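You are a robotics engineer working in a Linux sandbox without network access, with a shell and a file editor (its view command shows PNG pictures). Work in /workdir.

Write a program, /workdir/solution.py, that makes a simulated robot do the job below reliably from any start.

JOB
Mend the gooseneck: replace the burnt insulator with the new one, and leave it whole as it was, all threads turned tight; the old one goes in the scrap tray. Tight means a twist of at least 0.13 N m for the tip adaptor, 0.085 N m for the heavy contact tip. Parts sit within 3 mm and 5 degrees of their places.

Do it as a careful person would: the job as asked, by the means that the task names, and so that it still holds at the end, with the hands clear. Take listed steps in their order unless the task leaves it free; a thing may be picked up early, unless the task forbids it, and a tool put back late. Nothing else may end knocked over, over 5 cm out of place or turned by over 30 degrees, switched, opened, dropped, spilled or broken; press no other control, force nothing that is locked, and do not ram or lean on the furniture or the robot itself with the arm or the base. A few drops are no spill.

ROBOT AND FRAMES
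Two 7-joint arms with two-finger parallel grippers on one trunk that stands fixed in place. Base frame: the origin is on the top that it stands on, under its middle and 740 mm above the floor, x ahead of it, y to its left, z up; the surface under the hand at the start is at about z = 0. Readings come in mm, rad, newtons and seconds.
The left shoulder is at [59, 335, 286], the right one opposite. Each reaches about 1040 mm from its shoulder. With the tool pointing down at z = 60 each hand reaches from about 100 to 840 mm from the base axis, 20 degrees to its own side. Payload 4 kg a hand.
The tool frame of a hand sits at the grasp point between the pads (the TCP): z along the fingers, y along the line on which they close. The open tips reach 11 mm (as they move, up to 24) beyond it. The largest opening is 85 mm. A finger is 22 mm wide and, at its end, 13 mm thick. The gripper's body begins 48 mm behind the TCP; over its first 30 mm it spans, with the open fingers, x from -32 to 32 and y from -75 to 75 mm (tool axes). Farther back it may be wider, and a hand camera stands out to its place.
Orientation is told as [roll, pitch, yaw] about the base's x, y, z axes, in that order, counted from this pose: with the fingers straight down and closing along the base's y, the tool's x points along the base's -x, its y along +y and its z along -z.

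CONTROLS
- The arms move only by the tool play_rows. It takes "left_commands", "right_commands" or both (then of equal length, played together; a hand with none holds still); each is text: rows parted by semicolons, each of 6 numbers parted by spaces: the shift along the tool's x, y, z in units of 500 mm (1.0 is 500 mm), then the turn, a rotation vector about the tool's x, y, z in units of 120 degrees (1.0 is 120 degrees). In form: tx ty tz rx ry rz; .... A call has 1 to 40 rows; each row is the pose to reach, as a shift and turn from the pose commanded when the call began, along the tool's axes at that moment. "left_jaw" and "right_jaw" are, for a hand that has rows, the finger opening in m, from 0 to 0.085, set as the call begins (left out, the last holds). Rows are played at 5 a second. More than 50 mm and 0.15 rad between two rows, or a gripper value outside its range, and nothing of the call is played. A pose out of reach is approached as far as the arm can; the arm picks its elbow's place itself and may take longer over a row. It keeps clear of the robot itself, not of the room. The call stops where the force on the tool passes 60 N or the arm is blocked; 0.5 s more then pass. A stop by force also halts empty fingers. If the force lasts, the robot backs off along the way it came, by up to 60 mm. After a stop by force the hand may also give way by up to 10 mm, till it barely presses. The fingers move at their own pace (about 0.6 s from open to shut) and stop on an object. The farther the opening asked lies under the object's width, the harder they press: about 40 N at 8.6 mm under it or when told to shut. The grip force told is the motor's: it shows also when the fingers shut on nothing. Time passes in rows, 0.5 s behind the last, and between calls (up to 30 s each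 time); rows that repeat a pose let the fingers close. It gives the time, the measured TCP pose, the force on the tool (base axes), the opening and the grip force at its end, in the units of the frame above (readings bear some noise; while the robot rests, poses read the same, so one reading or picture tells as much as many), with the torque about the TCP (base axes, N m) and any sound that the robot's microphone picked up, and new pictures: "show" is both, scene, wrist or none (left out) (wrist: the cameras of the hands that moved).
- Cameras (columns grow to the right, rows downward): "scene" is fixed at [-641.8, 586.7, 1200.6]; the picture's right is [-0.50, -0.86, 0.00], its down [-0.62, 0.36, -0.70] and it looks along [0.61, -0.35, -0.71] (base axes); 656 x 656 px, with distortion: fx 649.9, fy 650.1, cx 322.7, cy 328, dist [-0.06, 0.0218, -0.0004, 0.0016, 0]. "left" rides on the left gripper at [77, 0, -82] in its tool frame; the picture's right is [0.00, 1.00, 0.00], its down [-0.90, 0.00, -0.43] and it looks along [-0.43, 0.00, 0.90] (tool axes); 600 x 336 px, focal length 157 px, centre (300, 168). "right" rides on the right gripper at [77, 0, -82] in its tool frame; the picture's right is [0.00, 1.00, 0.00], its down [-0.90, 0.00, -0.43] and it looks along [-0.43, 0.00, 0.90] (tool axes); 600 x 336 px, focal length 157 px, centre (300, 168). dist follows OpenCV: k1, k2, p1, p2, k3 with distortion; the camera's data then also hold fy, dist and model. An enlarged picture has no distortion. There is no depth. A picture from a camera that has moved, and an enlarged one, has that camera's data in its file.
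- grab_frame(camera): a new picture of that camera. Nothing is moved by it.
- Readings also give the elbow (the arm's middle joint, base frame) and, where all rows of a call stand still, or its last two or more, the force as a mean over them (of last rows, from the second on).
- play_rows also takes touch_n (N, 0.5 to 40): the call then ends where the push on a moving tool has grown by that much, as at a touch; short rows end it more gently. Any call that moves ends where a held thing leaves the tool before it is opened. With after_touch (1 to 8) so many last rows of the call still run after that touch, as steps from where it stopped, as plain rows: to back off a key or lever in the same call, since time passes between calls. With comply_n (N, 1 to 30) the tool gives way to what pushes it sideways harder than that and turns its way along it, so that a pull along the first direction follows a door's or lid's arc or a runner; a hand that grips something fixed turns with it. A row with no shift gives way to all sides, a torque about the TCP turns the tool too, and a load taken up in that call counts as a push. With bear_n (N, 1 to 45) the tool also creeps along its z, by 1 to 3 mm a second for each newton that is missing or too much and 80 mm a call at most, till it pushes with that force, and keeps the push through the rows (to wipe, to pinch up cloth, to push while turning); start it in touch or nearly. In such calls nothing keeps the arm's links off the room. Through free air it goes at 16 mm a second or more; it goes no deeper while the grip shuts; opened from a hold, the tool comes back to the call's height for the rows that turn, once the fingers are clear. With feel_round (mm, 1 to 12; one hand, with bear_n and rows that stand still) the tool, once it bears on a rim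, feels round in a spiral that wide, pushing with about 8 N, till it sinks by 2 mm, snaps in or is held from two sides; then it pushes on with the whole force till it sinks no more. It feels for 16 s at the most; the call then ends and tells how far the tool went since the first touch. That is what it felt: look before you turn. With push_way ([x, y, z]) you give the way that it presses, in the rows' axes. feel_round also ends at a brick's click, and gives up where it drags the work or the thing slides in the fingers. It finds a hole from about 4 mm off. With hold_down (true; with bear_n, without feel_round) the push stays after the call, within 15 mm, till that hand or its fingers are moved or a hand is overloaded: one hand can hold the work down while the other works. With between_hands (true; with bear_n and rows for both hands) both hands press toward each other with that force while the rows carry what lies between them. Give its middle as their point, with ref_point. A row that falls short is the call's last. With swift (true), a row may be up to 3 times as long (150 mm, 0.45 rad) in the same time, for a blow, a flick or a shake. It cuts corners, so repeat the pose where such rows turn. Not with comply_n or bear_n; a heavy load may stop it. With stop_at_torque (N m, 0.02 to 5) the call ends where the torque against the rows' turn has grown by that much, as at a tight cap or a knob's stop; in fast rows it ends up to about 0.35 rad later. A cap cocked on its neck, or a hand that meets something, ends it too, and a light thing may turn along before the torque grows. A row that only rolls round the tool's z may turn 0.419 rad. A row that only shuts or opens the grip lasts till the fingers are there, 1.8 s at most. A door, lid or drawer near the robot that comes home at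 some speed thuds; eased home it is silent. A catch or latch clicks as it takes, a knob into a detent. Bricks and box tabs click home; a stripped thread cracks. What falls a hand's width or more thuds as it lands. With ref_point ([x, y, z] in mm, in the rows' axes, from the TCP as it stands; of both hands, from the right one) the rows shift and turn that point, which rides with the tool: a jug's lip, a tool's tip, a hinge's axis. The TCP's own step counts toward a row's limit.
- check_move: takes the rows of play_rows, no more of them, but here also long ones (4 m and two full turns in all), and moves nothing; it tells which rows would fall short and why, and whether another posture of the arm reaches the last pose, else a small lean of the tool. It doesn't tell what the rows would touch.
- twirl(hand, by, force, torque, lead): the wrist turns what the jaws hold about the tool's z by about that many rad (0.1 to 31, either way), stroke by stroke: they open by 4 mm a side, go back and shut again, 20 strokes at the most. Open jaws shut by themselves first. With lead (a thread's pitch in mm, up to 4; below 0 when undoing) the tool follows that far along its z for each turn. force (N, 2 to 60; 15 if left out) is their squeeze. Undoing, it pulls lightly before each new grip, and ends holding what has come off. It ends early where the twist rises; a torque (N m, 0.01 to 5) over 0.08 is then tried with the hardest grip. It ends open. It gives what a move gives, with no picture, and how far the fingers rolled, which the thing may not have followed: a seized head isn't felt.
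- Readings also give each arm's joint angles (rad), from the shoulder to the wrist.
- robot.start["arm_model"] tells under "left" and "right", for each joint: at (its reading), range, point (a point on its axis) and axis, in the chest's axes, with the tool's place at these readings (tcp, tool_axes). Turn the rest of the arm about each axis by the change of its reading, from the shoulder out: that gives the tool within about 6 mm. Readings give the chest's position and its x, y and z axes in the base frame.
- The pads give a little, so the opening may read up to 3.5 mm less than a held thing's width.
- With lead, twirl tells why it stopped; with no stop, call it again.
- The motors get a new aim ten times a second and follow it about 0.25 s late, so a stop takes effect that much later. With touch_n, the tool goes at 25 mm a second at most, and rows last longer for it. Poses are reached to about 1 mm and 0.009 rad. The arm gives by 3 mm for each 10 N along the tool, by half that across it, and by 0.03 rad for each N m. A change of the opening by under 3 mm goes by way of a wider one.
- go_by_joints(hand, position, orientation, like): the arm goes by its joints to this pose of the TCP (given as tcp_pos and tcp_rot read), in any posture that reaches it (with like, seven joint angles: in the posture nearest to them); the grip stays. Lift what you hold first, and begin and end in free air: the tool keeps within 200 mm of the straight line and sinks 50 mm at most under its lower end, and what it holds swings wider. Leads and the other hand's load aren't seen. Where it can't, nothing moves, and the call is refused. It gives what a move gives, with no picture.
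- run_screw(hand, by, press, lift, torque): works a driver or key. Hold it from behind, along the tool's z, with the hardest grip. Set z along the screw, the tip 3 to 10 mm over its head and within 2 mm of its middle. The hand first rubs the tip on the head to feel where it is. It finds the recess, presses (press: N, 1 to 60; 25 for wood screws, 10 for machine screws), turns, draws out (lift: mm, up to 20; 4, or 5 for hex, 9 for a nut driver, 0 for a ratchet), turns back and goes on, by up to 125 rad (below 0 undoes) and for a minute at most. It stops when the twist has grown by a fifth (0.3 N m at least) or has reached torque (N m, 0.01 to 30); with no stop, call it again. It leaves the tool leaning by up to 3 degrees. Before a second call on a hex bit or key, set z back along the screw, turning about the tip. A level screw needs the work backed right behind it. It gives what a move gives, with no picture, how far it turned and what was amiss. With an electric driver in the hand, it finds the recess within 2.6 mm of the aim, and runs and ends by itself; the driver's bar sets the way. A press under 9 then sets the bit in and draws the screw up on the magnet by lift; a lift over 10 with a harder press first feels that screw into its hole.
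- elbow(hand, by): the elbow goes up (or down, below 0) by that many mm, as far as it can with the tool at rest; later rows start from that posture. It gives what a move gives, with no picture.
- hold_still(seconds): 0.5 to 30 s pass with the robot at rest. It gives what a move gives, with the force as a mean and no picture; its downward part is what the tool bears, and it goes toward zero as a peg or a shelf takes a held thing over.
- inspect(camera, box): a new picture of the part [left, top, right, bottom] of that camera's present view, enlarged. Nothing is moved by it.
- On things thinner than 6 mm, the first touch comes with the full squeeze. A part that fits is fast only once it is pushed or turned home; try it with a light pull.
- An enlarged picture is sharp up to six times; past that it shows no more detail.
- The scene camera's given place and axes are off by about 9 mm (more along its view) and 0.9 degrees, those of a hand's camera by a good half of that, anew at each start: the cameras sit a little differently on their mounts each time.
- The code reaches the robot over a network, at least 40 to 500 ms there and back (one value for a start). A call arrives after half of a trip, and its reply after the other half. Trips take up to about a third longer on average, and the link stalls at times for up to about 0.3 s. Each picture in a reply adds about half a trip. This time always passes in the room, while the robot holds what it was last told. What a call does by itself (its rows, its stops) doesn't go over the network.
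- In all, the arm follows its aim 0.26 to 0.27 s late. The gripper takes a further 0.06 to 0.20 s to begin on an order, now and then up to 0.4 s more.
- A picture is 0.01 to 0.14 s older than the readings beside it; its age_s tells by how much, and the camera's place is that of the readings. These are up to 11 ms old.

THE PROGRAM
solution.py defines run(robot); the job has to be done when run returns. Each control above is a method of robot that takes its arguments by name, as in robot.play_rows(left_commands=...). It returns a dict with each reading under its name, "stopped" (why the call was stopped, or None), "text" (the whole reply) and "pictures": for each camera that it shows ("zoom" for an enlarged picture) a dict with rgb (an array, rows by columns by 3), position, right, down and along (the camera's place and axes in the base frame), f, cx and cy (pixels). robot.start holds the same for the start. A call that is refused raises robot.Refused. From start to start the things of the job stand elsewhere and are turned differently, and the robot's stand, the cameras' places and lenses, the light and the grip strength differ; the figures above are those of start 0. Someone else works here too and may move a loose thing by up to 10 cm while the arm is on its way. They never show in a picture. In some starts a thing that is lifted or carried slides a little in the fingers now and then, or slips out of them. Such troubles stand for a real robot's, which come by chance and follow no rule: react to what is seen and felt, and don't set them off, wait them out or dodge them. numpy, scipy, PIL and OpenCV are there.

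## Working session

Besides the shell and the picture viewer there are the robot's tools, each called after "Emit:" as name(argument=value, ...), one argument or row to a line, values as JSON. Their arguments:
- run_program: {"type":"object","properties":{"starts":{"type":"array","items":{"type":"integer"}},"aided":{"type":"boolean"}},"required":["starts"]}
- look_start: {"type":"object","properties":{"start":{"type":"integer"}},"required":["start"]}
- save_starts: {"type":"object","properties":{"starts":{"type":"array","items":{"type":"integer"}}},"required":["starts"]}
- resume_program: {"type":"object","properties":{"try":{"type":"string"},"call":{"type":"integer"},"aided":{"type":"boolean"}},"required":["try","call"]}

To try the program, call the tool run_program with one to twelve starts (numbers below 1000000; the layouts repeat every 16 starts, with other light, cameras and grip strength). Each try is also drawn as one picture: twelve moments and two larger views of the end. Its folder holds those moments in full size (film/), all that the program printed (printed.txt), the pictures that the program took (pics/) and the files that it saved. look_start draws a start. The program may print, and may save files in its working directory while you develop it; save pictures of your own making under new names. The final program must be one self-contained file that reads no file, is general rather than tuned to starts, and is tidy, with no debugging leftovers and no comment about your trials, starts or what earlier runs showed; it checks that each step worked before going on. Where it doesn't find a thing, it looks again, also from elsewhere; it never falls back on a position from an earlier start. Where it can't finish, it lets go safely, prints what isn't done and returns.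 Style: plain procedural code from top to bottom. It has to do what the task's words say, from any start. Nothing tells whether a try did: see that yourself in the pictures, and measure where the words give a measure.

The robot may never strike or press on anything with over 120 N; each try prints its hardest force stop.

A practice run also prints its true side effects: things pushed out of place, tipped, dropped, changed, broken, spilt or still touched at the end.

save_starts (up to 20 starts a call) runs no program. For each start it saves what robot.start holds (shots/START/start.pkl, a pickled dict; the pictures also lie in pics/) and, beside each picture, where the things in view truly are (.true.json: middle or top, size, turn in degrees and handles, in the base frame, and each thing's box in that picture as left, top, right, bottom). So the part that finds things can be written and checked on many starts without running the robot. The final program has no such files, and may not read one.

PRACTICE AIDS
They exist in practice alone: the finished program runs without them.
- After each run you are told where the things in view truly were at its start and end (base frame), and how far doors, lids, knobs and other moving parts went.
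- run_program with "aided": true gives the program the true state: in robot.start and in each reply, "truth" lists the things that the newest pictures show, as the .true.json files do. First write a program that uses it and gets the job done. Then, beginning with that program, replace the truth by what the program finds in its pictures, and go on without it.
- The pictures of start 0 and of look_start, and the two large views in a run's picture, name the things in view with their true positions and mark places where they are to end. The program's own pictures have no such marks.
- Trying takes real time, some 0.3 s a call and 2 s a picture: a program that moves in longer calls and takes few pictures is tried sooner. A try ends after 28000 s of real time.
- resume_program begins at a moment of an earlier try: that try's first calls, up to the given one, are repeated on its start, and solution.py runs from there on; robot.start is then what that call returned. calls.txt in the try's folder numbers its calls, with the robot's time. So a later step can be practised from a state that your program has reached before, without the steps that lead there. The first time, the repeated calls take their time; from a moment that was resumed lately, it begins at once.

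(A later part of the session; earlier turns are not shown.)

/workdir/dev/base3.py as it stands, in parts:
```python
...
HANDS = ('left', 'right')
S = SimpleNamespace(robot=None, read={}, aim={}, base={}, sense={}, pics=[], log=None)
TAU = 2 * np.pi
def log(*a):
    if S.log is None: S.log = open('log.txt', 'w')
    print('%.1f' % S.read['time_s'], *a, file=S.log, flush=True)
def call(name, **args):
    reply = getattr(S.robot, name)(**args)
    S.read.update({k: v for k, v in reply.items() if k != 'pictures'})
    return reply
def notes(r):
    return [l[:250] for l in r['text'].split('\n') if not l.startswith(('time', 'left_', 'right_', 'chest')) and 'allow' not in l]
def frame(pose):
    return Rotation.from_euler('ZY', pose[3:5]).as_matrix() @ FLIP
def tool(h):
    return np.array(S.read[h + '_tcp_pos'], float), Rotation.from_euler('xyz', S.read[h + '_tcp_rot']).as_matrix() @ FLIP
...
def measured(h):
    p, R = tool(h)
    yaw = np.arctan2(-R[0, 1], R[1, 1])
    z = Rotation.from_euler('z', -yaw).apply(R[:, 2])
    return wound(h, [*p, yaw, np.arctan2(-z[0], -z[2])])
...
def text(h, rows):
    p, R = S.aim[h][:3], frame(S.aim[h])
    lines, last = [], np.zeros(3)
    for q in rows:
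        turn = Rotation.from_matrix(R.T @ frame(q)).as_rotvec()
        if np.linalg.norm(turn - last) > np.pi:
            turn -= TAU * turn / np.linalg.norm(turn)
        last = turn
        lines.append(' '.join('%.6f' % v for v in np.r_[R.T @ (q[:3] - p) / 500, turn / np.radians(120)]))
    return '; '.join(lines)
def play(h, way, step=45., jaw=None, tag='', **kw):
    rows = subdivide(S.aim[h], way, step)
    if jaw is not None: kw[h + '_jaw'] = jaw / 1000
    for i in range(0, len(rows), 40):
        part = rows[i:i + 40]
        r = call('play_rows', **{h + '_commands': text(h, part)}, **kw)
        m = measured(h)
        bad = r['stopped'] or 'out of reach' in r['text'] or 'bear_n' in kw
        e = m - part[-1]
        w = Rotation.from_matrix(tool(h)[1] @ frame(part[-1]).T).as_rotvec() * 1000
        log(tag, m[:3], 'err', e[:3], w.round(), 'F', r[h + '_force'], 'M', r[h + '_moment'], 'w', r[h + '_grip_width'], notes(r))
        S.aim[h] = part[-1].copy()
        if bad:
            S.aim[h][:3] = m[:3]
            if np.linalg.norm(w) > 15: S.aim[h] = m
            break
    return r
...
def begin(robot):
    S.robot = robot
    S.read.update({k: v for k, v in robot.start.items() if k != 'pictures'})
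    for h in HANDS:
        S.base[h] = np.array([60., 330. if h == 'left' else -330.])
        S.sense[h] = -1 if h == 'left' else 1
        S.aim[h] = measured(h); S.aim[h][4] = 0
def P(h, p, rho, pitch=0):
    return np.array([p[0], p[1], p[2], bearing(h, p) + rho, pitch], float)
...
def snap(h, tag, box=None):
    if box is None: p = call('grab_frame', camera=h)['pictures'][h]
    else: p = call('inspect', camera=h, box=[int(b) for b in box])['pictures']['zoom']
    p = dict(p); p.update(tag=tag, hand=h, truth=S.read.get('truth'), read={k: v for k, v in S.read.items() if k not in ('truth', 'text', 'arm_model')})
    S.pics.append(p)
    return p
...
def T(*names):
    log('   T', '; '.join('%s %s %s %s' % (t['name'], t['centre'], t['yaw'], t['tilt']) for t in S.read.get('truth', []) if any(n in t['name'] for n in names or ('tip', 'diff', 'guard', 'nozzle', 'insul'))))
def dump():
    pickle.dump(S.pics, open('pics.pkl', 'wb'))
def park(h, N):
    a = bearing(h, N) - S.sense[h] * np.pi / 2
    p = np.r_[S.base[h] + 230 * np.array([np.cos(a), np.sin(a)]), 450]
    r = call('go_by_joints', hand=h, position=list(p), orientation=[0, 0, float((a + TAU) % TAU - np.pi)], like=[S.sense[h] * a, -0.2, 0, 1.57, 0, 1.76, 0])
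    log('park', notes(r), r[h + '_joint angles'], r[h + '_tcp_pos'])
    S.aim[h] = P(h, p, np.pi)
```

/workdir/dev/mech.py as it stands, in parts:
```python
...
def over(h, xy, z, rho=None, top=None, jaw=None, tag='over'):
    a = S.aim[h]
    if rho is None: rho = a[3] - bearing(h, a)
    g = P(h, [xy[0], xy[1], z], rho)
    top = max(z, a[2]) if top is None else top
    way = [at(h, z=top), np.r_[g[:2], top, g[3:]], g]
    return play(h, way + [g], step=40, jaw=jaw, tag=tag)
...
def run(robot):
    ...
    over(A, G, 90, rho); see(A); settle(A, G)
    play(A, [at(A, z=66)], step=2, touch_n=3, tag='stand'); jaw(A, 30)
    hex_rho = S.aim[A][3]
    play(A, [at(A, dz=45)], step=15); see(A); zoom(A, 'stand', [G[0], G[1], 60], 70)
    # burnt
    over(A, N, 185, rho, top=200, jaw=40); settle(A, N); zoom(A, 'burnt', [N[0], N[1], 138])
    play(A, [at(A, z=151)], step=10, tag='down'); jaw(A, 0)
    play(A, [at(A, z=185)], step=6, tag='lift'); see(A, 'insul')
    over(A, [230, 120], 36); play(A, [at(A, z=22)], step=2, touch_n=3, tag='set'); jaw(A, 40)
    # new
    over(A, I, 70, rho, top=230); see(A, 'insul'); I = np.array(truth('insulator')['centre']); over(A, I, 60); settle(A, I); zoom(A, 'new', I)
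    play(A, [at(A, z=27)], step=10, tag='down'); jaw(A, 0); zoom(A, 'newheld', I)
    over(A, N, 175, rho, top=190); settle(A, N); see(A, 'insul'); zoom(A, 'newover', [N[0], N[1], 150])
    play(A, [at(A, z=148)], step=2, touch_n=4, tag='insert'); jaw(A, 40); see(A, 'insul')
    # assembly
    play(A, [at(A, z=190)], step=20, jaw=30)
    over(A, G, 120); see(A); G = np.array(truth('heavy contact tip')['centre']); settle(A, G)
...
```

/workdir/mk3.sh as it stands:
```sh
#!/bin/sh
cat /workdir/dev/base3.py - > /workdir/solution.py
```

```bash
cd /workdir; cat > dev/lg.sh <<'E'
#!/bin/sh
sed -e 's/  */ /g' -e 's/\[ /[/g' -e 's/ \]/]/g' -e 's/ \[\]$//' -e 's/\.0\([],]\)/\1/g' -e 's/heavy contact tip/tip/; s/push-on nozzle/noz/; s/spatter guard/guard/; s/gas diffuser/diff/; s/tip adaptor/adap/; s/insulator/ins/g' "$1"
E
chmod +x dev/lg.sh; dev/lg.sh runs/016_start2/log.txt | grep -vE " (back|over|settle) " | cut -c1-210
```

```text
8.1 park [] [-0.49, -0.188, 0.023, 1.566, 0, 1.765, 0.003] [260.5, -442.3, 449.8]
14.9 [160.4 -155.9 322.2] err [2.4 -0.9 2.2] [-3. -3. -1.] F [-0.5, -0.2, 0] M [-0.02, 0, -0.05] w 50.5
19.4 window 166 [22.92 340.91]
21.2 down [158.7 -153.7 189.2] err [0.3 0.1 -0.8] [-0. -4. -1.] F [-1.4, 0.2, 1] M [0, 0, 0] w 50.5
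22.5 jaw [158.8 -154.5 189.6] err [0.4 -0.7 -0.4] [-3. -6. -1.] F [0.4, -3.8, -0.5] M [-0.04, -0.03, 0.02] w 27.8
23.9 pull [158.4 -154. 204.7] err [0. -0.2 -0.3] [-0. -4. -1.] F [-0.5, 0.5, -1.9] M [-0.02, -0.02, -0.01] w 27.8 ['heard: pop']
25.7 lift [159.5 -153.8 284.] err [1.1 0. -1.] [-0. -4. -1.] F [0.7, -0.7, -1.8] M [0, 0.01, -0.02] w 27.8
28.8 T noz [250, -62, 50] 105.0 0
31.1 set [250.7 -61. 64.4] err [0.7 -1. 4.4] [2. 2. -1.] F [-0.9, 0.1, 0.2] M [-0.02, -0.03, 0.01] w 27.8 ["stopped in row 8 (left hand): the force on the tool changed by as much as was asked; the commanded pos
32.4 jaw [250.6 -60.4 64.5] err [-0.1 0.6 0.1] [2. 2. -1.] F [0.2, -0.7, -0.2] M [0.02, 0.02, -0.01] w 50.0
35.2 T ins [258, -177, 8] -85.0 0; diff [158, -155, 162] 90.0 0; guard [158, -155, 178] 90.0 0; adap [158, -155, 150] 90.0 0; tip [158, -155, 182] 90.0 0; noz [249, -61, 40] 105.0 0; burnt ins [158, -155, 133] 
40.0 down [158.7 -154.1 197.3] err [-0.5 1.4 0.3] [0. 4. 3.] F [-0.1, 0.5, 0.1] M [-0.02, 0.01, 0.03] w 40.1
41.2 jaw [158.6 -154.1 197.5] err [-0.6 1.4 0.5] [0. 4. 3.] F [0.1, -0.1, 0.8] M [0, 0.02, -0.02] w 20.4
43.0 lift [158. -154.9 244.6] err [-1.2 0.6 -0.4] [-2. 4. 3.] F [-0.1, 0.1, 0.3] M [0.01, -0.01, -0.02] w 20.4
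46.5 T guard [251, 29, 15] 121.0 0
48.6 set [250.6 30.6 26.9] err [0.6 0.6 4.9] [3. -3. 3.] F [0.3, 0.5, 1.2] M [0, 0.03, 0.01] w 19.7 ["stopped in row 7 (left hand): the force on the tool changed by as much as was asked; the commanded pose now 
49.9 jaw [249.6 30.5 26.9] err [-1. -0.1 0.] [3. -3. 3.] F [-0.7, -0.2, 0] M [0.01, -0.01, -0.01] w 40.0
50.7 [249.6 31.5 58.5] err [-1. 0.9 1.6] [-0. -3. 3.] F [-0.8, -0.7, 0.5] M [0.01, -0.03, 0.04] w 40.0
50.7 T guard [249, 30, 7] 121.0 0
58.0 [157.1 -155.6 230.2] err [-0.9 -0.6 0.2] [-2. 0. 0.] F [0, 0.4, -0.1] M [0, -0.06, 0.03] w 40.0
60.1 [156.5 -154.5 165.1] err [-1.5 0.5 -0.9] [-0. -2. 1.] F [-1.8, 1, -0.5] M [0.01, -0.06, -0.01] w 40.0
64.6 jaw [158.4 -155.1 166.5] err [-0.1 -0.4 0.5] [-2. -2. 1.] F [0, -0.5, 0.6] M [0.03, -0.03, -0.02] w 19.4
65.5 break [158.4 -155.1 166.5] err [-0.1 -0.4 0.5] [-2. -2. -3.] F [-0.2, -0.7, 0.4] M [-0.05, 0.08, 0.03] w 19.4
66.3 break [158.4 -155. 166.6] err [-0.1 -0.3 0.6] [-2. -2. -4.] F [-1.2, 0.4, 2.5] M [-0.02, 0.01, 0] w 19.4
67.2 break [158.4 -155. 166.6] err [-0.1 -0.3 0.6] [-1. -2. 1.] F [-0.3, 1.7, 2.5] M [0.06, -0.03, -0.03] w 19.4
68.0 break [158.3 -154.9 166.6] err [-0.2 -0.2 0.6] [-1. -3. -2.] F [2.7, -0.1, 2.8] M [-0.04, 0.02, -0.06] w 19.4
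69.2 jaw [157.7 -154.8 166.] err [-0.8 -0.1 0.] [-1. -3. 3.] F [-0.4, -0.1, 0.7] M [-0.05, 0, -0.03] w 32.2
70.5 [158.1 -154.3 201.6] err [-0.4 0.4 -0.4] [-1. -3. 3.] F [1.1, 0.2, -0.3] M [0, 0.03, 0] w 32.2
70.5 T diff [158, -155, 162] 120.0 0; adap [158, -155, 150] 120.0 0; tip [158, -155, 182] 120.0 0
75.2 undo [157.8 -155. 202.2] err [-0.7 -0.3 0.2] [-4. 2. 2.] F [0.5, 0.8, 0.2] M [0.1, -0.07, -0.01] w 12.0
82.9 undo [159.2 -154.7 202.8] err [0.7 0. 0.8] [-7. -2. 4.] F [3.4, -2.6, 0.1] M [-0.1, -0.07, -0.02] w 12.0
90.2 undo [160.3 -155. 203.9] err [1.8 -0.3 1.9] [-7. -5. 4.] F [4.2, -0.6, -0.1] M [-0.1, -0.02, -0.01] w 12.0
97.1 undo [159.2 -155. 203.3] err [0.7 -0.3 1.3] [-2. 2. 1.] F [2.9, 0.3, 1.4] M [-0.11, 0.04, -0.03] w 11.8
104.0 undo [159. -155. 203.] err [0.5 -0.3 1.] [-7. -0. 7.] F [2.8, 0, 0.1] M [-0.1, 0, -0.03] w 12.3
110.8 undo [157.8 -155. 203.1] err [-0.7 -0.3 1.1] [-2. -5. 2.] F [1.6, 0.5, 2] M [0.01, -0.15, -0.02] w 12.0
117.5 undo [158.1 -155.2 202.1] err [-0.4 -0.5 0.1] [-4. -0. 11.] F [2.6, 0.2, -0.3] M [0.06, -0.12, -0.02] w 12.0
124.4 undo [158.5 -155.1 203.3] err [0. -0.4 1.3] [-2. -4. 7.] F [2.9, 0.1, -0.3] M [-0.01, -0.15, 0.02] w 12.0
124.4 total 4.083333333333333
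125.4 pulltest [158. -154.8 205.4] err [-0.5 -0.1 0.4] [-2. -5. 4.] F [1.8, -0.4, -1] M [-0.04, -0.14, -0.01] w 12.0
125.4 T ins [258, -177, 8] -85.0 0; diff [157, -155, 169] 120.0 1; guard [249, 30, 7] 121.0 0; adap [157, -155, 157] 120.0 1; tip [157, -155, 189] 120.0 1; noz [249, -61, 40] 105.0 0; burnt ins [158, -155, 133]
128.2 lift [157.4 -154.8 255.5] err [-1.1 -0.1 0.5] [2. 2. -2.] F [-0.1, -0.3, -0.4] M [0.03, -0.01, -0.02] w 12.0
132.2 T ins [258, -177, 8] -85.0 0; diff [245, 30, 52] 162.0 1; guard [249, 30, 7] 121.0 0; adap [245, 31, 41] 162.0 1; tip [245, 30, 73] 163.0 1; noz [249, -61, 40] 105.0 0
138.3 stand [250.5 29.4 71.6] err [-0.9 -0.4 5.6] [1. 1. -3.] F [0, -0.1, 0.7] M [-0.02, -0.02, -0.01] w 12.0 ["stopped in row 11 (left hand): the force on the tool changed by as much as was asked; the commande
139.6 jaw [250.5 29.4 71.6] err [0. 0. 0.] [2. 2. -3.] F [-0.3, 0.2, -0.5] M [-0.02, 0, 0.01] w 29.7
140.8 [251. 28.9 116.9] err [0.5 -0.5 0.3] [1. 1. -3.] F [0, -0.6, 0.5] M [0.03, 0.01, 0.02] w 29.7
140.8 T ins [258, -177, 8] -85.0 0; diff [250, 29, 35] 162.0 0; guard [250, 30, 7] 121.0 0; adap [250, 29, 23] 162.0 0; tip [250, 29, 55] 163.0 0; noz [249, -61, 40] 105.0 0
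148.7 down [156.4 -155.2 150.1] err [-0.8 -0.7 -0.9] [-3. -3. 5.] F [-0.5, 1.3, -0.2] M [0.02, 0.03, 0] w 39.3
149.9 jaw [156.4 -155.2 150.] err [-0.8 -0.7 -1.] [-3. -3. 5.] F [0, 0.3, -0.2] M [0.03, 0.03, -0.02] w 20.7
151.8 lift [157.2 -155.2 185.4] err [-0. -0.7 0.4] [-3. -3. 3.] F [0.5, 0.3, 0.3] M [0.03, 0, 0.01] w 20.7
151.8 T ins [258, -177, 8] -85.0 0; burnt ins [159, -155, 168] 90.0 1
156.4 set [227.4 121.3 64.2] err [-0.2 0.1 42.2] [13. 1. 3.] F [-0.2, 0.3, 0.4] M [0.01, -0.01, 0.01] w 20.7 ['stops so far: 1, the hardest at 60 N', "stopped in row 2 (left hand): the force on the tool changed
157.5 jaw [227.5 121.3 64.2] err [0.1 0. 0.] [13. 1. 3.] F [0.1, 0.1, 0.2] M [0, 0.01, -0.02] w 40.4 ['stops so far: 1, the hardest at 60 N']
162.6 T ins [258, -177, 8] -85.0 0; burnt ins [231, 125, 8] 125.0 0
167.9 down [258.2 -177.1 23.7] err [1.5 -0.1 -3.3] [13. 2. 3.] F [0.3, -1.1, 0.4] M [0.01, 0.04, 0.03] w 40.4 ['stops so far: 1, the hardest at 60 N']
169.1 jaw [258.5 -177.4 24.4] err [1.8 -0.4 -2.6] [13. 2. 3.] F [-0.5, -0.7, -0.9] M [0.03, 0, 0.02] w 20.7 ['stops so far: 1, the hardest at 60 N']
175.1 T ins [158, -155, 155] -94.0 0; burnt ins [231, 125, 8] 125.0 0
178.8 insert [158.7 -155.4 149.2] err [1.5 -1.6 1.2] [9. 2. 6.] F [0, -0.4, 0.3] M [0, -0.01, -0.02] w 20.7 ['stops so far: 1, the hardest at 60 N', "stopped in row 14 (left hand): the force on the tool changed
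179.9 jaw [158.8 -155.4 149.1] err [0.1 0. -0.1] [9. 2. 6.] F [0.2, 0.3, -0.2] M [0.01, -0.01, 0] w 39.7 ['stops so far: 1, the hardest at 60 N']
179.9 T ins [158, -155, 133] -94.0 0; burnt ins [231, 125, 8] 125.0 0
181.3 [158.6 -155.4 190.8] err [-0.1 0. 0.8] [8. -0. 6.] F [-0.7, -0.6, -0.4] M [0.01, 0, -0.02] w 29.4 ['stops so far: 1, the hardest at 60 N']
183.9 T ins [158, -155, 133] -94.0 0; diff [250, 29, 35] 162.0 0; guard [250, 30, 7] 121.0 0; adap [250, 29, 23] 162.0 0; tip [250, 29, 55] 163.0 0; noz [249, -61, 40] 105.0 0; burnt ins [231, 125, 8] 125.0 0
188.9 [249. 30.7 74.4] err [-0.6 1.9 3.4] [15. -1. -2.] F [0.5, 0.5, -0.5] M [0.02, 0.02, 0.04] w 29.4 ['stops so far: 1, the hardest at 60 N']
190.1 jaw [248.9 30.7 74.5] err [-0.7 1.9 3.5] [13. -0. -2.] F [0, 0.1, 0.4] M [-0.04, 0.01, 0.03] w 12.1 ['stops so far: 1, the hardest at 60 N']
191.6 [248.8 30.1 97.9] err [-0.8 1.3 1.9] [14. -2. -2.] F [-0.2, 0.7, -1.2] M [-0.01, 0.03, 0] w 12.1 ['stops so far: 1, the hardest at 60 N']
194.6 T ins [158, -155, 133] -94.0 0; diff [157, -155, 177] 141.0 0; guard [248, 31, 7] 121.0 0; adap [157, -155, 166] 141.0 0; tip [157, -155, 198] 142.0 0; noz [249, -61, 40] 105.0 0; burnt ins [231, 125, 8] 
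197.1 insert [158.4 -155. 204.8] err [0.4 0. 9.8] [13. -0. 1.] F [1.3, -0.2, -0.3] M [0.03, -0.08, 0.02] w 12.1 ['stops so far: 1, the hardest at 60 N', "stopped in row 8 (left hand): the force on the tool chan
197.1 T ins [158, -155, 133] -94.0 0; diff [158, -155, 166] 141.0 0; guard [248, 31, 7] 121.0 0; adap [158, -155, 154] 141.0 0; tip [158, -155, 186] 142.0 0; noz [249, -61, 40] 105.0 0; burnt ins [231, 125, 8] 
200.7 jaw [158. -155.5 203.4] err [-0.4 -0.5 -1.4] [12. -2. 1.] F [0, 0.5, -0.3] M [0.05, 0, 0] w 12.2 ['stops so far: 1, the hardest at 60 N']
206.2 do [158.1 -154.9 202.9] err [-0.3 0.1 -1.2] [10. 1. -2.] F [0.4, 0.3, -0.9] M [-0.01, -0.05, -0.02] w 12.2 ['stops so far: 1, the hardest at 60 N']
211.4 jaw [157.8 -155.5 204.] err [-0.6 -0.5 -0.1] [7. 1. 3.] F [-0.2, -0.5, 0.4] M [-0.01, -0.01, 0.01] w 12.0 ['stops so far: 1, the hardest at 60 N']
217.0 do [158.2 -154.9 203.] err [-0.2 0.1 -0.4] [14. 1. -0.] F [-0.5, 3.4, 1.5] M [0.17, -0.06, 0.06] w 12.0 ['stops so far: 1, the hardest at 60 N']
222.0 jaw [158. -155.7 201.9] err [-0.4 -0.7 -1.5] [10. 3. 1.] F [1, -0.6, -0.2] M [-0.01, -0.03, 0.01] w 12.1 ['stops so far: 1, the hardest at 60 N']
227.6 do [158.1 -154.9 201.5] err [-0.3 0.1 -1.2] [10. 1. 3.] F [1, 0, 0.1] M [0.07, -0.05, 0] w 12.1 ['stops so far: 1, the hardest at 60 N']
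232.8 jaw [157.8 -155.8 201.3] err [-0.6 -0.8 -1.4] [9. 1. 3.] F [-0.5, 0.3, 1.3] M [-0.01, -0.02, 0.01] w 11.8 ['stops so far: 1, the hardest at 60 N']
238.2 do [157.9 -154.7 200.6] err [-0.5 0.3 -1.4] [12. 0. 2.] F [-0.9, 0.3, -0.9] M [0.04, 0, 0.03] w 11.8 ['stops so far: 1, the hardest at 60 N']
243.6 jaw [158. -155.4 200.9] err [-0.4 -0.4 -1.1] [7. 1. 6.] F [0.1, 0.6, -0.1] M [0.02, 0.02, 0.01] w 11.9 ['stops so far: 1, the hardest at 60 N']
249.1 do [158.2 -155. 200.3] err [-0.2 0. -1.] [9. -1. -4.] F [-0.1, 0.4, 0.1] M [0.01, 0.01, -0.01] w 11.9 ['stops so far: 1, the hardest at 60 N']
254.3 jaw [158.2 -155.4 200.3] err [-0.2 -0.4 -1.] [8. 1. -1.] F [0.8, -0.9, 0.8] M [0.01, -0.03, 0.01] w 12.0 ['stops so far: 1, the hardest at 60 N']
259.7 do [158.1 -155.2 199.7] err [-0.3 -0.2 -0.9] [16. -2. 4.] F [0.9, 3.8, -0.1] M [-0.04, -0.08, 0.03] w 12.0 ['stops so far: 1, the hardest at 60 N']
265.0 jaw [158.1 -155.5 199.9] err [-0.3 -0.5 -0.7] [9. 1. 4.] F [1, -0.9, 0.4] M [0.01, -0.04, 0.06] w 11.8 ['stops so far: 1, the hardest at 60 N']
266.2 do [157.9 -155.5 199.8] err [-0.5 -0.5 -0.1] [-3. -13. 2953.] F [1.2, 0.7, 0.3] M [0.01, -0.02, -0.01] w 11.8 ['stops so far: 1, the hardest at 60 N', 'stopped in row 3 (left hand): the torque grew by the
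266.2 total 3.5
266.2 T diff [158, -155, 162] 135.0 0; adap [158, -155, 150] 135.0 0; tip [158, -155, 182] 131.0 0
267.2 tighten [157.9 -155.5 199.8] err [0. 0. 0.] [-0. 0. 7.] F [0.3, -0.1, -0.4] M [-0.01, -0.03, 0.09] w 11.8 ['stops so far: 1, the hardest at 60 N']
268.1 tighten [157.8 -155.5 199.8] err [-0.1 0. 0.] [-0. -0. 10.] F [0.4, 0.6, -0.3] M [0.01, -0.02, 0.17] w 11.8 ['stops so far: 1, the hardest at 60 N']
268.9 tighten [157.8 -155.3 199.8] err [-0.1 0.2 0.] [-1. -2. 5.] F [0.2, -3.2, 0.3] M [0, 0.01, 0.18] w 11.8 ['stops so far: 1, the hardest at 60 N']
269.7 tighten [157.8 -155.3 199.8] err [-0.1 0.2 0.] [-2. -2. 7.] F [0.8, -2.9, -0.2] M [0.02, -0.01, 0.17] w 11.8 ['stops so far: 1, the hardest at 60 N']
270.6 tighten [157.8 -155.2 199.8] err [-0.1 0.3 0.] [-3. 0. 11.] F [-0.3, -0.2, 2.9] M [0, 0.05, 0.21] w 12.5 ['stops so far: 1, the hardest at 60 N']
271.4 tighten [157.8 -155.2 199.8] err [-0.1 0.3 0.] [-3. 0. 10.] F [-0.3, -0.7, 0.4] M [0, 0.06, 0.31] w 12.5 ['stops so far: 1, the hardest at 60 N']
272.7 jaw [157.8 -155.2 199.8] err [-0.1 0.3 0.] [-3. 0. -2.] F [0.1, 0, 0.4] M [0.04, -0.06, -0.01] w 40.1 ['stops so far: 1, the hardest at 60 N']
274.1 [157.7 -153.9 244.7] err [-0.2 1.6 -0.3] [-3. 0. -0.] F [0, 0.5, 0.6] M [0.01, -0.03, 0.04] w 40.1 ['stops so far: 1, the hardest at 60 N']
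274.1 T ins [158, -155, 133] -95.0 0; diff [158, -155, 162] 127.0 0; guard [248, 31, 7] 121.0 0; adap [158, -155, 150] 127.0 0; tip [158, -155, 182] 101.0 0; noz [249, -61, 40] 105.0 0
277.5 T guard [248, 31, 7] 121.0 0
282.5 [248.1 32.5 26.5] err [-0.6 0.4 0.5] [-1. 4. -2.] F [0.8, 0.2, 0.5] M [0.01, 0.01, 0.02] w 40.1 ['stops so far: 1, the hardest at 60 N']
283.5 jaw [248.2 32.4 26.1] err [-0.5 0.3 0.1] [-2. 2. -2.] F [0.3, 0.1, -0.4] M [0.01, -0.04, 0.02] w 19.9 ['stops so far: 1, the hardest at 60 N']
290.1 T guard [158, -155, 217] 99.0 0
295.1 insert [158.4 -154.3 194.1] err [0.3 0.2 1.1] [1. 3. 0.] F [-0.5, 0.6, 2.6] M [0.01, -0.01, -0.01] w 19.9 ['stops so far: 1, the hardest at 60 N']
296.2 jaw [158.4 -154.3 193.] err [0.3 0.2 0.] [1. 3. 0.] F [0.3, -0.5, 0.2] M [0.02, 0.01, 0.01] w 40.1 ['stops so far: 1, the hardest at 60 N']
297.6 [158.6 -153.9 245.4] err [0.5 0.6 0.4] [1. 3. 0.] F [-0.1, -0.8, -0.2] M [0.01, 0.01, 0.02] w 50.0 ['stops so far: 1, the hardest at 60 N']
297.6 T guard [158, -155, 178] 98.0 0
300.2 T noz [249, -61, 40] 105.0 0
306.8 [248.6 -61. 65.3] err [-0.4 0.2 0.3] [-1. 4. 5.] F [0.2, -0.1, 0] M [0.02, 0.01, 0] w 50.0 ['stops so far: 1, the hardest at 60 N']
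308.6 jaw [248.6 -61.1 65.6] err [-0.4 0.1 0.6] [-1. 5. 5.] F [-0.5, -0.3, -0.6] M [0.02, 0.05, 0.01] w 27.5 ['stops so far: 1, the hardest at 60 N']
314.9 T noz [159, -154, 250] 90.0 0
321.7 insert [157.6 -155.2 190.5] err [-0.7 -0.6 4.5] [3. 3. -2.] F [-0.5, -2, -2] M [-0.05, -0.04, 0] w 27.5 ['heard: snap', 'stops so far: 1, the hardest at 60 N', "stopped in row 30 (left hand): the force on
321.7 T noz [158, -155, 165] 90.0 0
322.7 push [157.6 -155.2 190.5] err [0. 0. 1.5] [4. 4. -2.] F [-1.2, -2, -2.8] M [-0.04, -0.04, -0.06] w 27.5 ['stops so far: 1, the hardest at 60 N']
323.5 push [157.6 -155.2 190.5] err [0. 0. 3.] [3. 6. -2.] F [-3.4, 0.4, 1.7] M [0.01, -0.04, -0.03] w 27.5 ['stops so far: 1, the hardest at 60 N']
324.4 push [157.6 -155.2 190.5] err [0. 0. 4.5] [4. 4. -2.] F [-1.4, 0.2, 2.5] M [0, 0.01, -0.08] w 27.5 ['stops so far: 1, the hardest at 60 N']
325.2 push [157.6 -155.2 190.5] err [0. 0. 6.] [3. 6. -2.] F [-3.3, 1.4, 5.9] M [0.04, -0.01, 0.01] w 27.5 ['stops so far: 1, the hardest at 60 N']
326.0 push [157.6 -155.2 190.5] err [0. 0. 7.5] [2. 5. -2.] F [-2.3, 1.4, 8.6] M [0.1, 0, -0.07] w 27.5 ['stops so far: 1, the hardest at 60 N']
326.9 push [157.7 -155.1 190.5] err [0.1 0.1 9.] [-1. 6. -3.] F [-4.9, 1.1, 12.2] M [0.15, -0.02, -0.02] w 27.5 ['stops so far: 1, the hardest at 60 N']
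326.9 T noz [158, -155, 165] 90.0 0
327.9 [157.7 -155.1 190.5] err [0.1 0.1 6.] [-1. 6. -3.] F [-2.7, -0.5, 6.1] M [0.01, 0, -0.06] w 27.5 ['stops so far: 1, the hardest at 60 N']
329.4 jaw [157.7 -155.1 190.5] err [0.1 0.1 6.] [-1. 6. -3.] F [0.1, 0.3, 0] M [-0.03, 0, 0.02] w 50.1 ['stops so far: 1, the hardest at 60 N']
331.0 [159.2 -154.1 281.7] err [1.6 1.1 1.7] [-2. 6. -3.] F [-0.4, 0.2, -0.1] M [-0.05, -0.01, -0.02] w 50.1 ['stops so far: 1, the hardest at 60 N']
331.0 T ins [158, -155, 133] -95.0 0; diff [158, -155, 162] 127.0 0; adap [158, -155, 150] 127.0 0; tip [158, -155, 182] 101.0 0; noz [158, -155, 165] 90.0 0; burnt ins [231, 125, 8] 125.0 0
```

View /workdir/runs/016_start2/film.png

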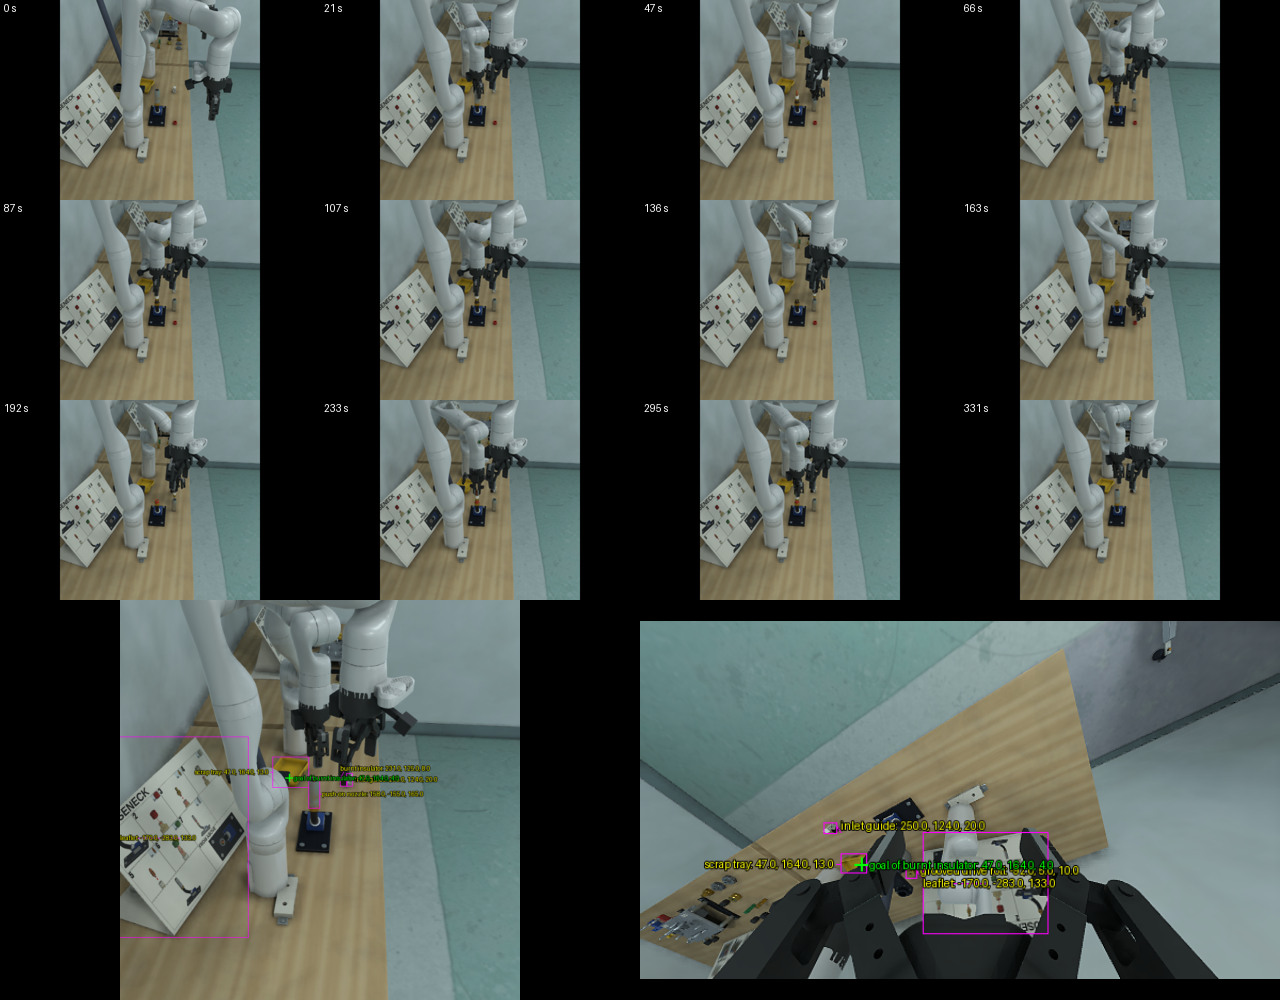

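```bash
cd /workdir; python3 - <<'E'
s=open('dev/base3.py').read()
s=s.replace("p, R = S.aim[h][:3], frame(S.aim[h])\n","p, R = S.aim[h][:3], S.held_frame[h]\n")
s=s.replace("aim={}, base","aim={}, held_frame={}, base")
s=s.replace("""        S.aim[h] = part[-1].copy()
        if bad:
            S.aim[h][:3] = m[:3]
            if np.linalg.norm(w) > 15: S.aim[h] = m
""","""        S.aim[h] = part[-1].copy(); S.held_frame[h] = frame(part[-1])
        if bad:
            S.aim[h][:3] = m[:3]
            if np.linalg.norm(w) > 12:
                S.aim[h][3] = m[3]; S.held_frame[h] = tool(h)[1]
""")
s=s.replace("S.aim[h] = measured(h); S.aim[h][4] = 0","S.aim[h] = measured(h); S.aim[h][4] = 0; S.held_frame[h] = frame(S.aim[h])")
s=s.replace("    S.aim[h] = P(h, p, np.pi)","    S.aim[h] = P(h, p, np.pi); S.held_frame[h] = frame(S.aim[h])")
s=s.replace("('time', 'left_', 'right_', 'chest')","('time', 'left_', 'right_', 'chest', 'stops so far')")
s=s.replace("""        if bad:
""","""        if r['stopped'] and 'force' not in r['stopped'] and 'torque' not in r['stopped']:
            print('TROUBLE', tag, r['time_s'], r['stopped']); log('TROUBLE', r['stopped'])
            for k in range(3):
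                snap(h, 'trouble'); T(); call('hold_still', seconds=1)
            call('grab_frame', camera='scene'); T(); dump(); raise SystemExit
        if bad:
""")
open('dev/base3.py','w').write(s)
s=open('dev/mech.py').read()
s=s.replace("over(A, [230, 120], 36)","over(A, [175, 65], 36)")
open('dev/mech.py','w').write(s)
E
./mk3.sh < dev/mech.py
```

```text
(no output)
```

Emit:
run_program(
  starts=[9,12,18,25,28,34],
  aided=true,
)

```text
start 9: the program ran to its end; ended at 372 s after 207 calls; force stops 0; side effects: tr guard on the floor; picture: runs/017_start9/film.png
truly, at the start (base frame, mm): insulator middle [64.0, -121.0, 8.0], turned -170.0 degrees; push-on nozzle middle [158.0, -155.0, 165.0], turned 90.0 degrees; scrap top [96.0, 177.0, 4.0], turned 56.0 degrees; inlet guide middle [248.0, 125.0, 20.0], turned 88.0 degrees
truly, at the end (base frame, mm): insulator middle [158.0, -155.0, 133.0], turned -147.0 degrees; gas diffuser middle [-23.0, -173.0, 9.0], turned 175.0 degrees; tip adaptor middle [-24.0, -185.0, 10.0], turned 175.0 degrees; heavy contact tip middle [-21.0, -152.0, 10.0], turned 175.0 degrees; push-on nozzle middle [254.0, -202.0, 14.0], turned -106.0 degrees; burnt insulator middle [175.0, 65.0, 8.0], turned 102.0 degrees; scrap top [96.0, 177.0, 4.0], turned 56.0 degrees; inlet guide middle [248.0, 125.0, 20.0], turned 88.0 degrees; grooved drive roll middle [-92.0, 5.0, 10.0], turned 84.0 degrees; leaflet middle [-184.0, -270.0, 133.0], turned 80.0 degrees; scrap tray middle [96.0, 177.0, 13.0], turned 56.0 degrees

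start 12: the program ran to its end; ended at 32 s after 20 calls; force stops 0; side effects: none; picture: runs/017_start12/film.png
truly, at the start (base frame, mm): insulator middle [308.0, -80.0, 8.0], turned 30.0 degrees; heavy contact tip middle [158.0, -155.0, 182.0], turned 90.0 degrees; push-on nozzle middle [158.0, -155.0, 165.0], turned 90.0 degrees; scrap top [51.0, 172.0, 4.0], turned 110.0 degrees; inlet guide middle [248.0, 125.0, 20.0], turned 88.0 degrees
truly, at the end (base frame, mm): insulator middle [308.0, -80.0, 8.0], turned 30.0 degrees; gas diffuser middle [158.0, -155.0, 162.0], turned 90.0 degrees; spatter guard middle [157.0, -155.0, 178.0], turned 90.0 degrees; tip adaptor middle [158.0, -155.0, 150.0], turned 90.0 degrees; heavy contact tip middle [158.0, -155.0, 182.0], turned 90.0 degrees; push-on nozzle middle [229.0, -236.0, 14.0], turned 45.0 degrees; burnt insulator middle [158.0, -155.0, 133.0], turned 90.0 degrees; scrap top [51.0, 172.0, 4.0], turned 110.0 degrees; leaflet middle [-114.0, -338.0, 133.0], turned 91.0 degrees; inlet guide middle [248.0, 125.0, 20.0], turned 88.0 degrees
TROUBLE over 27.0 stopped in row 9 (left hand): the held thing left the tool; the commanded pose is now the measured one

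start 18: the program ran to its end; ended at 366 s after 190 calls; force stops 0; side effects: none; picture: runs/017_start18/film.png
truly, at the start (base frame, mm): insulator middle [258.0, -177.0, 8.0], turned -85.0 degrees; push-on nozzle middle [158.0, -155.0, 165.0], turned 90.0 degrees
truly, at the end (base frame, mm): insulator middle [146.0, -143.0, 18.0], turned -75.0 degrees; gas diffuser middle [158.0, -155.0, 162.0], turned 141.0 degrees; tip adaptor middle [158.0, -155.0, 150.0], turned 141.0 degrees; heavy contact tip middle [158.0, -155.0, 182.0], turned 113.0 degrees; push-on nozzle middle [158.0, -155.0, 166.0], turned 93.0 degrees; burnt insulator middle [176.0, 64.0, 8.0], turned 102.0 degrees; scrap top [47.0, 164.0, 4.0], turned 75.0 degrees; inlet guide middle [248.0, 125.0, 20.0], turned 88.0 degrees; leaflet middle [-170.0, -283.0, 133.0], turned 75.0 degrees; grooved drive roll middle [-92.0, 5.0, 10.0], turned 84.0 degrees; scrap tray middle [47.0, 164.0, 13.0], turned 75.0 degrees

start 25: the program ran to its end; ended at 318 s after 187 calls; force stops 0; side effects: none; picture: runs/017_start25/film.png
truly, at the start (base frame, mm): insulator middle [64.0, -121.0, 8.0], turned -170.0 degrees; heavy contact tip middle [158.0, -155.0, 182.0], turned 90.0 degrees; push-on nozzle middle [158.0, -155.0, 165.0], turned 90.0 degrees; scrap top [96.0, 177.0, 4.0], turned 56.0 degrees; inlet guide middle [248.0, 125.0, 20.0], turned 88.0 degrees
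truly, at the end (base frame, mm): insulator middle [158.0, -155.0, 133.0], turned -159.0 degrees; gas diffuser middle [158.0, -155.0, 162.0], turned 128.0 degrees; tip adaptor middle [158.0, -155.0, 150.0], turned 128.0 degrees; heavy contact tip middle [158.0, -155.0, 182.0], turned 105.0 degrees; push-on nozzle middle [158.0, -155.0, 165.0], turned 91.0 degrees; burnt insulator middle [176.0, 65.0, 8.0], turned 102.0 degrees; scrap top [96.0, 177.0, 4.0], turned 56.0 degrees; inlet guide middle [248.0, 125.0, 20.0], turned 88.0 degrees; grooved drive roll middle [-92.0, 5.0, 10.0], turned 84.0 degrees; leaflet middle [-184.0, -270.0, 133.0], turned 80.0 degrees; scrap tray middle [96.0, 177.0, 13.0], turned 56.0 degrees

start 28: the program ran to its end; ended at 354 s after 190 calls; force stops 0; side effects: none; picture: runs/017_start28/film.png
truly, at the start (base frame, mm): insulator middle [308.0, -80.0, 8.0], turned 30.0 degrees; push-on nozzle middle [158.0, -155.0, 165.0], turned 90.0 degrees
truly, at the end (base frame, mm): insulator middle [158.0, -155.0, 133.0], turned 0.0 degrees; gas diffuser middle [158.0, -155.0, 162.0], turned 128.0 degrees; tip adaptor middle [158.0, -155.0, 150.0], turned 128.0 degrees; heavy contact tip middle [158.0, -155.0, 182.0], turned 102.0 degrees; push-on nozzle middle [158.0, -155.0, 165.0], turned 90.0 degrees; burnt insulator middle [176.0, 65.0, 8.0], turned 103.0 degrees; scrap top [51.0, 172.0, 4.0], turned 110.0 degrees; leaflet middle [-114.0, -338.0, 133.0], turned 91.0 degrees; inlet guide middle [248.0, 125.0, 20.0], turned 88.0 degrees; grooved drive roll middle [-92.0, 5.0, 10.0], turned 84.0 degrees; scrap tray middle [51.0, 172.0, 13.0], turned 110.0 degrees

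start 34: the program ran to its end; ended at 340 s after 191 calls; force stops 0; side effects: none; picture: runs/017_start34/film.png
truly, at the start (base frame, mm): insulator middle [258.0, -178.0, 8.0], turned -85.0 degrees; push-on nozzle middle [158.0, -155.0, 165.0], turned 90.0 degrees; inlet guide middle [248.0, 125.0, 20.0], turned 88.0 degrees
truly, at the end (base frame, mm): insulator middle [158.0, -155.0, 133.0], turned -93.0 degrees; gas diffuser middle [158.0, -155.0, 162.0], turned 127.0 degrees; tip adaptor middle [158.0, -155.0, 150.0], turned 127.0 degrees; heavy contact tip middle [158.0, -155.0, 182.0], turned 101.0 degrees; push-on nozzle middle [158.0, -155.0, 165.0], turned 90.0 degrees; burnt insulator middle [176.0, 65.0, 8.0], turned 103.0 degrees; scrap top [47.0, 164.0, 4.0], turned 75.0 degrees; inlet guide middle [248.0, 125.0, 20.0], turned 88.0 degrees; leaflet middle [-170.0, -283.0, 133.0], turned 75.0 degrees; grooved drive roll middle [-92.0, 5.0, 10.0], turned 84.0 degrees; scrap tray middle [47.0, 164.0, 13.0], turned 75.0 degrees
```

```bash
cd /workdir; f(){ dev/lg.sh runs/017_start$1/log.txt | sed -e 's/ M \[[^]]*\]//' -e 's/"stopped in row \([0-9]*\).*as much as was asked.*/TOUCH/' -e 's/; burnt ins.*//' ; }; echo == 12; f 12 | tail -12 | cut -c1-200; echo == 9; f 9 | grep -vE " (back|settle|undo|do|break) " | cut -c1-190 | sed -n '3,48p'
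```

```text
== 12
18.9 settle [158.2 -154.7 245.4] err [-0.2 0.5 0.4] [-2. -3. -1.] F [-0.9, -0.3, 0.5] w 50.4
18.9 window 166 [22.92 340.91]
20.4 down [159.1 -154. 189.5] err [0.7 1.2 -0.5] [-2. -3. -1.] F [0.4, -0.3, -0.2] w 50.4
21.6 jaw [159.3 -154.3 189.8] err [0.9 0.9 -0.2] [-4. -4. -1.] F [0.4, -0.9, 0] w 27.3
22.9 pull [158.8 -154.3 205.2] err [0.4 0.9 0.2] [-4. -4. -1.] F [0, 0.6, -0.4] w 27.3 ['heard: pop']
24.7 lift [158.3 -154.1 284.5] err [-0.1 1.1 -0.5] [1. 0. 1.] F [-0.1, 0.6, -0.9] w 27.3
27.0 over [250.3 -258.4 213.1] err [0.3 1.6 138.1] [10. 3. -3.] F [-0.5, -0.5, -2.9] w 0.1 ['heard: thud', 'stopped in row 9 (left hand): the held thing left the tool; the commanded pose is now the me
27.0 TROUBLE stopped in row 9 (left hand): the held thing left the tool; the commanded pose is now the measured one
27.0 T ins [308, -80, 8] 30.0 0; diff [158, -155, 162] 90.0 0; guard [157, -155, 178] 90.0 0; adap [158, -155, 150] 90.0 0; tip [158, -155, 182] 90.0 0; noz [229, -236, 14] 45.0 90
28.6 T ins [308, -80, 8] 30.0 0; diff [158, -155, 162] 90.0 0; guard [157, -155, 178] 90.0 0; adap [158, -155, 150] 90.0 0; tip [158, -155, 182] 90.0 0; noz [229, -236, 14] 45.0 90
30.3 T ins [308, -80, 8] 30.0 0; diff [158, -155, 162] 90.0 0; guard [157, -155, 178] 90.0 0; adap [158, -155, 150] 90.0 0; tip [158, -155, 182] 90.0 0; noz [229, -236, 14] 45.0 90
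31.9 T ins [308, -80, 8] 30.0 0; diff [158, -155, 162] 90.0 0; guard [157, -155, 178] 90.0 0; adap [158, -155, 150] 90.0 0; tip [158, -155, 182] 90.0 0; noz [229, -236, 14] 45.0 90
== 9
17.0 over [157.5 -154.2 247.1] err [-0.5 0.8 2.1] [-2. -1. -5.] F [-0.5, -0.2, 0.1] w 50.2
20.9 window 166 [22.92 340.91]
22.5 down [158.6 -154.5 189.7] err [-0.3 0.6 -0.3] [-3. 1. -3.] F [-0.4, 0.7, 0.4] w 50.2
24.3 jaw [158.6 -154.7 190.] err [-0.3 0.4 0.] [-3. -1. -3.] F [-0.1, -0.2, -0.2] w 27.6
25.7 pull [158.7 -155.3 205.6] err [-0.2 -0.2 0.6] [-3. -1. -3.] F [0.2, -0.5, -1] w 27.6 ['heard: pop']
27.5 lift [158.5 -155.3 285.9] err [-0.4 -0.2 0.9] [-4. 1. -3.] F [-0.5, -0.1, -1.6] w 27.6
30.6 over [253.1 -59.1 75.3] err [3.1 0.9 0.3] [-3. 0. -2.] F [0.1, 0.1, -0.5] w 27.6
30.6 T noz [253, -60, 50] 105.0 0
32.9 set [250.9 -59.4 65.1] err [0.9 0.6 5.1] [-3. 0. -2.] F [0.2, -0.2, 0.3] w 27.6 [TOUCH
34.0 jaw [250.4 -60.2 65.] err [-0.5 -0.8 -0.1] [-3. 0. -2.] F [-0.6, 0.2, 0.3] w 50.0
36.8 over [157.9 -157. 229.6] err [-0.1 -2. -0.4] [1. -2. 1.] F [0.4, -0.6, -0.3] w 40.1
36.8 T ins [64, -121, 8] -170.0 0; diff [158, -155, 162] 90.0 0; guard [157, -155, 178] 90.0 0; adap [158, -155, 150] 90.0 0; tip [158, -155, 182] 90.0 0; noz [250, -60, 40] 105.0 0
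41.5 down [156.1 -153.7 196.4] err [-2.7 0.1 -0.6] [3. -1. 2.] F [0.2, 0.5, 0] w 40.1
42.8 jaw [156.5 -154.7 197.2] err [-2.3 -0.9 0.2] [-2. -3. 3.] F [1.3, -2.1, -0.2] w 20.4
44.6 lift [158.3 -153.6 245.] err [-0.5 0.2 0.] [1. -2. 3.] F [-0.5, 0.6, 0] w 20.4
47.6 over [246.8 -260.7 36.5] err [-3.2 -0.7 0.5] [-2. 1. -3.] F [-0.8, 0.2, 0.2] w 20.4
47.6 T guard [247, -260, 18] 95.0 0
49.9 set [248.5 -260.7 26.2] err [-1.5 -0.7 4.2] [-2. 1. -3.] F [-0.7, -0.1, 0.6] w 20.4 [TOUCH
50.9 jaw [248.5 -260.6 26.] err [0. 0.1 -0.2] [-2. 1. -3.] F [-0.3, 0, 0.1] w 40.0
51.8 [249.5 -260.9 55.5] err [1. -0.2 -0.7] [-2. 1. -3.] F [0.4, 0, 0] w 40.0
51.8 T guard [249, -260, 7] 95.0 0
54.7 over [157.8 -153.5 229.7] err [-0.2 1.5 -0.3] [1. -2. -1.] F [-0.2, -0.3, 0.1] w 40.0
59.7 [158.9 -155.1 230.6] err [0.7 1.4 0.6] [-7. -1. -0.] F [0, -0.3, 0] w 40.0
61.7 [159.3 -155.7 166.] err [1.1 0.8 0.] [-6. -0. 2.] F [0.1, -0.3, 0.4] w 40.0
66.1 jaw [158.1 -155. 166.8] err [0.4 0. 0.8] [-4. -0. 2.] F [-0.4, 1.8, 0.7] w 19.1
70.5 jaw [158.1 -155. 165.9] err [0.4 0. -0.1] [-2. -3. 1.] F [-0.6, -0.3, -0.2] w 32.2
71.7 [159. -154.9 202.2] err [1.3 0.1 0.2] [-4. -4. 0.] F [0, -1, 0.8] w 32.2
71.7 T diff [158, -155, 162] 120.0 0; adap [158, -155, 150] 120.0 0; tip [158, -155, 182] 120.0 0
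125.4 total 4.083333333333333
126.4 pulltest [158. -155.4 205.] err [0.3 -0.4 0.] [-2. 4. -4.] F [0, 1.5, -1.8] w 11.9
126.4 T ins [64, -121, 8] -170.0 0; diff [158, -155, 169] 119.0 0; guard [249, -260, 7] 95.0 0; adap [158, -156, 158] 119.0 0; tip [158, -155, 190] 120.0 0; noz [250, -60, 40] 105.0 0
129.0 lift [159.1 -154.3 255.7] err [1.4 0.7 0.7] [-5. 2. -4.] F [0.6, -0.4, -0.2] w 11.9
131.8 over [248.4 -259.6 91.4] err [-0.6 0.4 1.4] [0. -4. -2.] F [1.5, 0.1, -0.3] w 11.9
131.8 T ins [64, -121, 8] -170.0 0; diff [249, -260, 56] 148.0 0; guard [249, -260, 7] 95.0 0; adap [249, -260, 44] 148.0 0; tip [249, -259, 76] 149.0 0; noz [250, -60, 40] 105.0 0
138.1 stand [248.9 -260.9 70.8] err [0.4 0.4 4.8] [0. -4. -2.] F [0.3, -0.6, 0.2] w 11.9 [TOUCH
139.2 jaw [248.9 -260.8 70.7] err [0. 0.1 -0.1] [0. -4. -2.] F [-0.2, 0.3, -0.4] w 29.7
140.5 [251.3 -261.6 115.7] err [2.4 -0.7 -0.1] [0. -4. -2.] F [0.1, 0.5, -0.1] w 29.7
140.5 T ins [64, -121, 8] -170.0 0; diff [249, -261, 35] 148.0 0; guard [249, -260, 7] 95.0 0; adap [249, -261, 23] 148.0 0; tip [249, -261, 55] 149.0 0; noz [250, -60, 40] 105.0 0
143.2 over [158.5 -154.5 184.8] err [0.5 0.5 -0.2] [0. 0. 4.] F [0.1, 0.5, 0] w 39.6
148.7 down [157.6 -155.2 150.8] err [-1. -0.1 -0.2] [2. 1. 4.] F [-1.3, 0.1, -0.8] w 39.6
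150.1 jaw [157.6 -155.2 150.8] err [-1. -0.1 -0.2] [2. 1. 4.] F [-0.6, -0.8, -1.3] w 20.7
151.9 lift [158.3 -156.3 183.6] err [-0.3 -1.2 -1.4] [0. 0. 4.] F [0.8, -0.6, 0.3] w 20.7
151.9 T ins [64, -121, 8] -170.0 0
155.4 over [176.4 66.1 34.4] err [1.4 1.1 -1.6] [-3. 1. -2.] F [-0.1, -0.6, -0.3] w 20.7
157.4 set [174.2 64.7 26.] err [-0.8 -0.3 4.] [-3. 1. -2.] F [0.2, 0.3, -0.4] w 20.7 [TOUCH
158.4 jaw [174.2 64.7 26.] err [0. 0. 0.] [-3. 1. -2.] F [0.7, 0.2, -0.5] w 40.4
```

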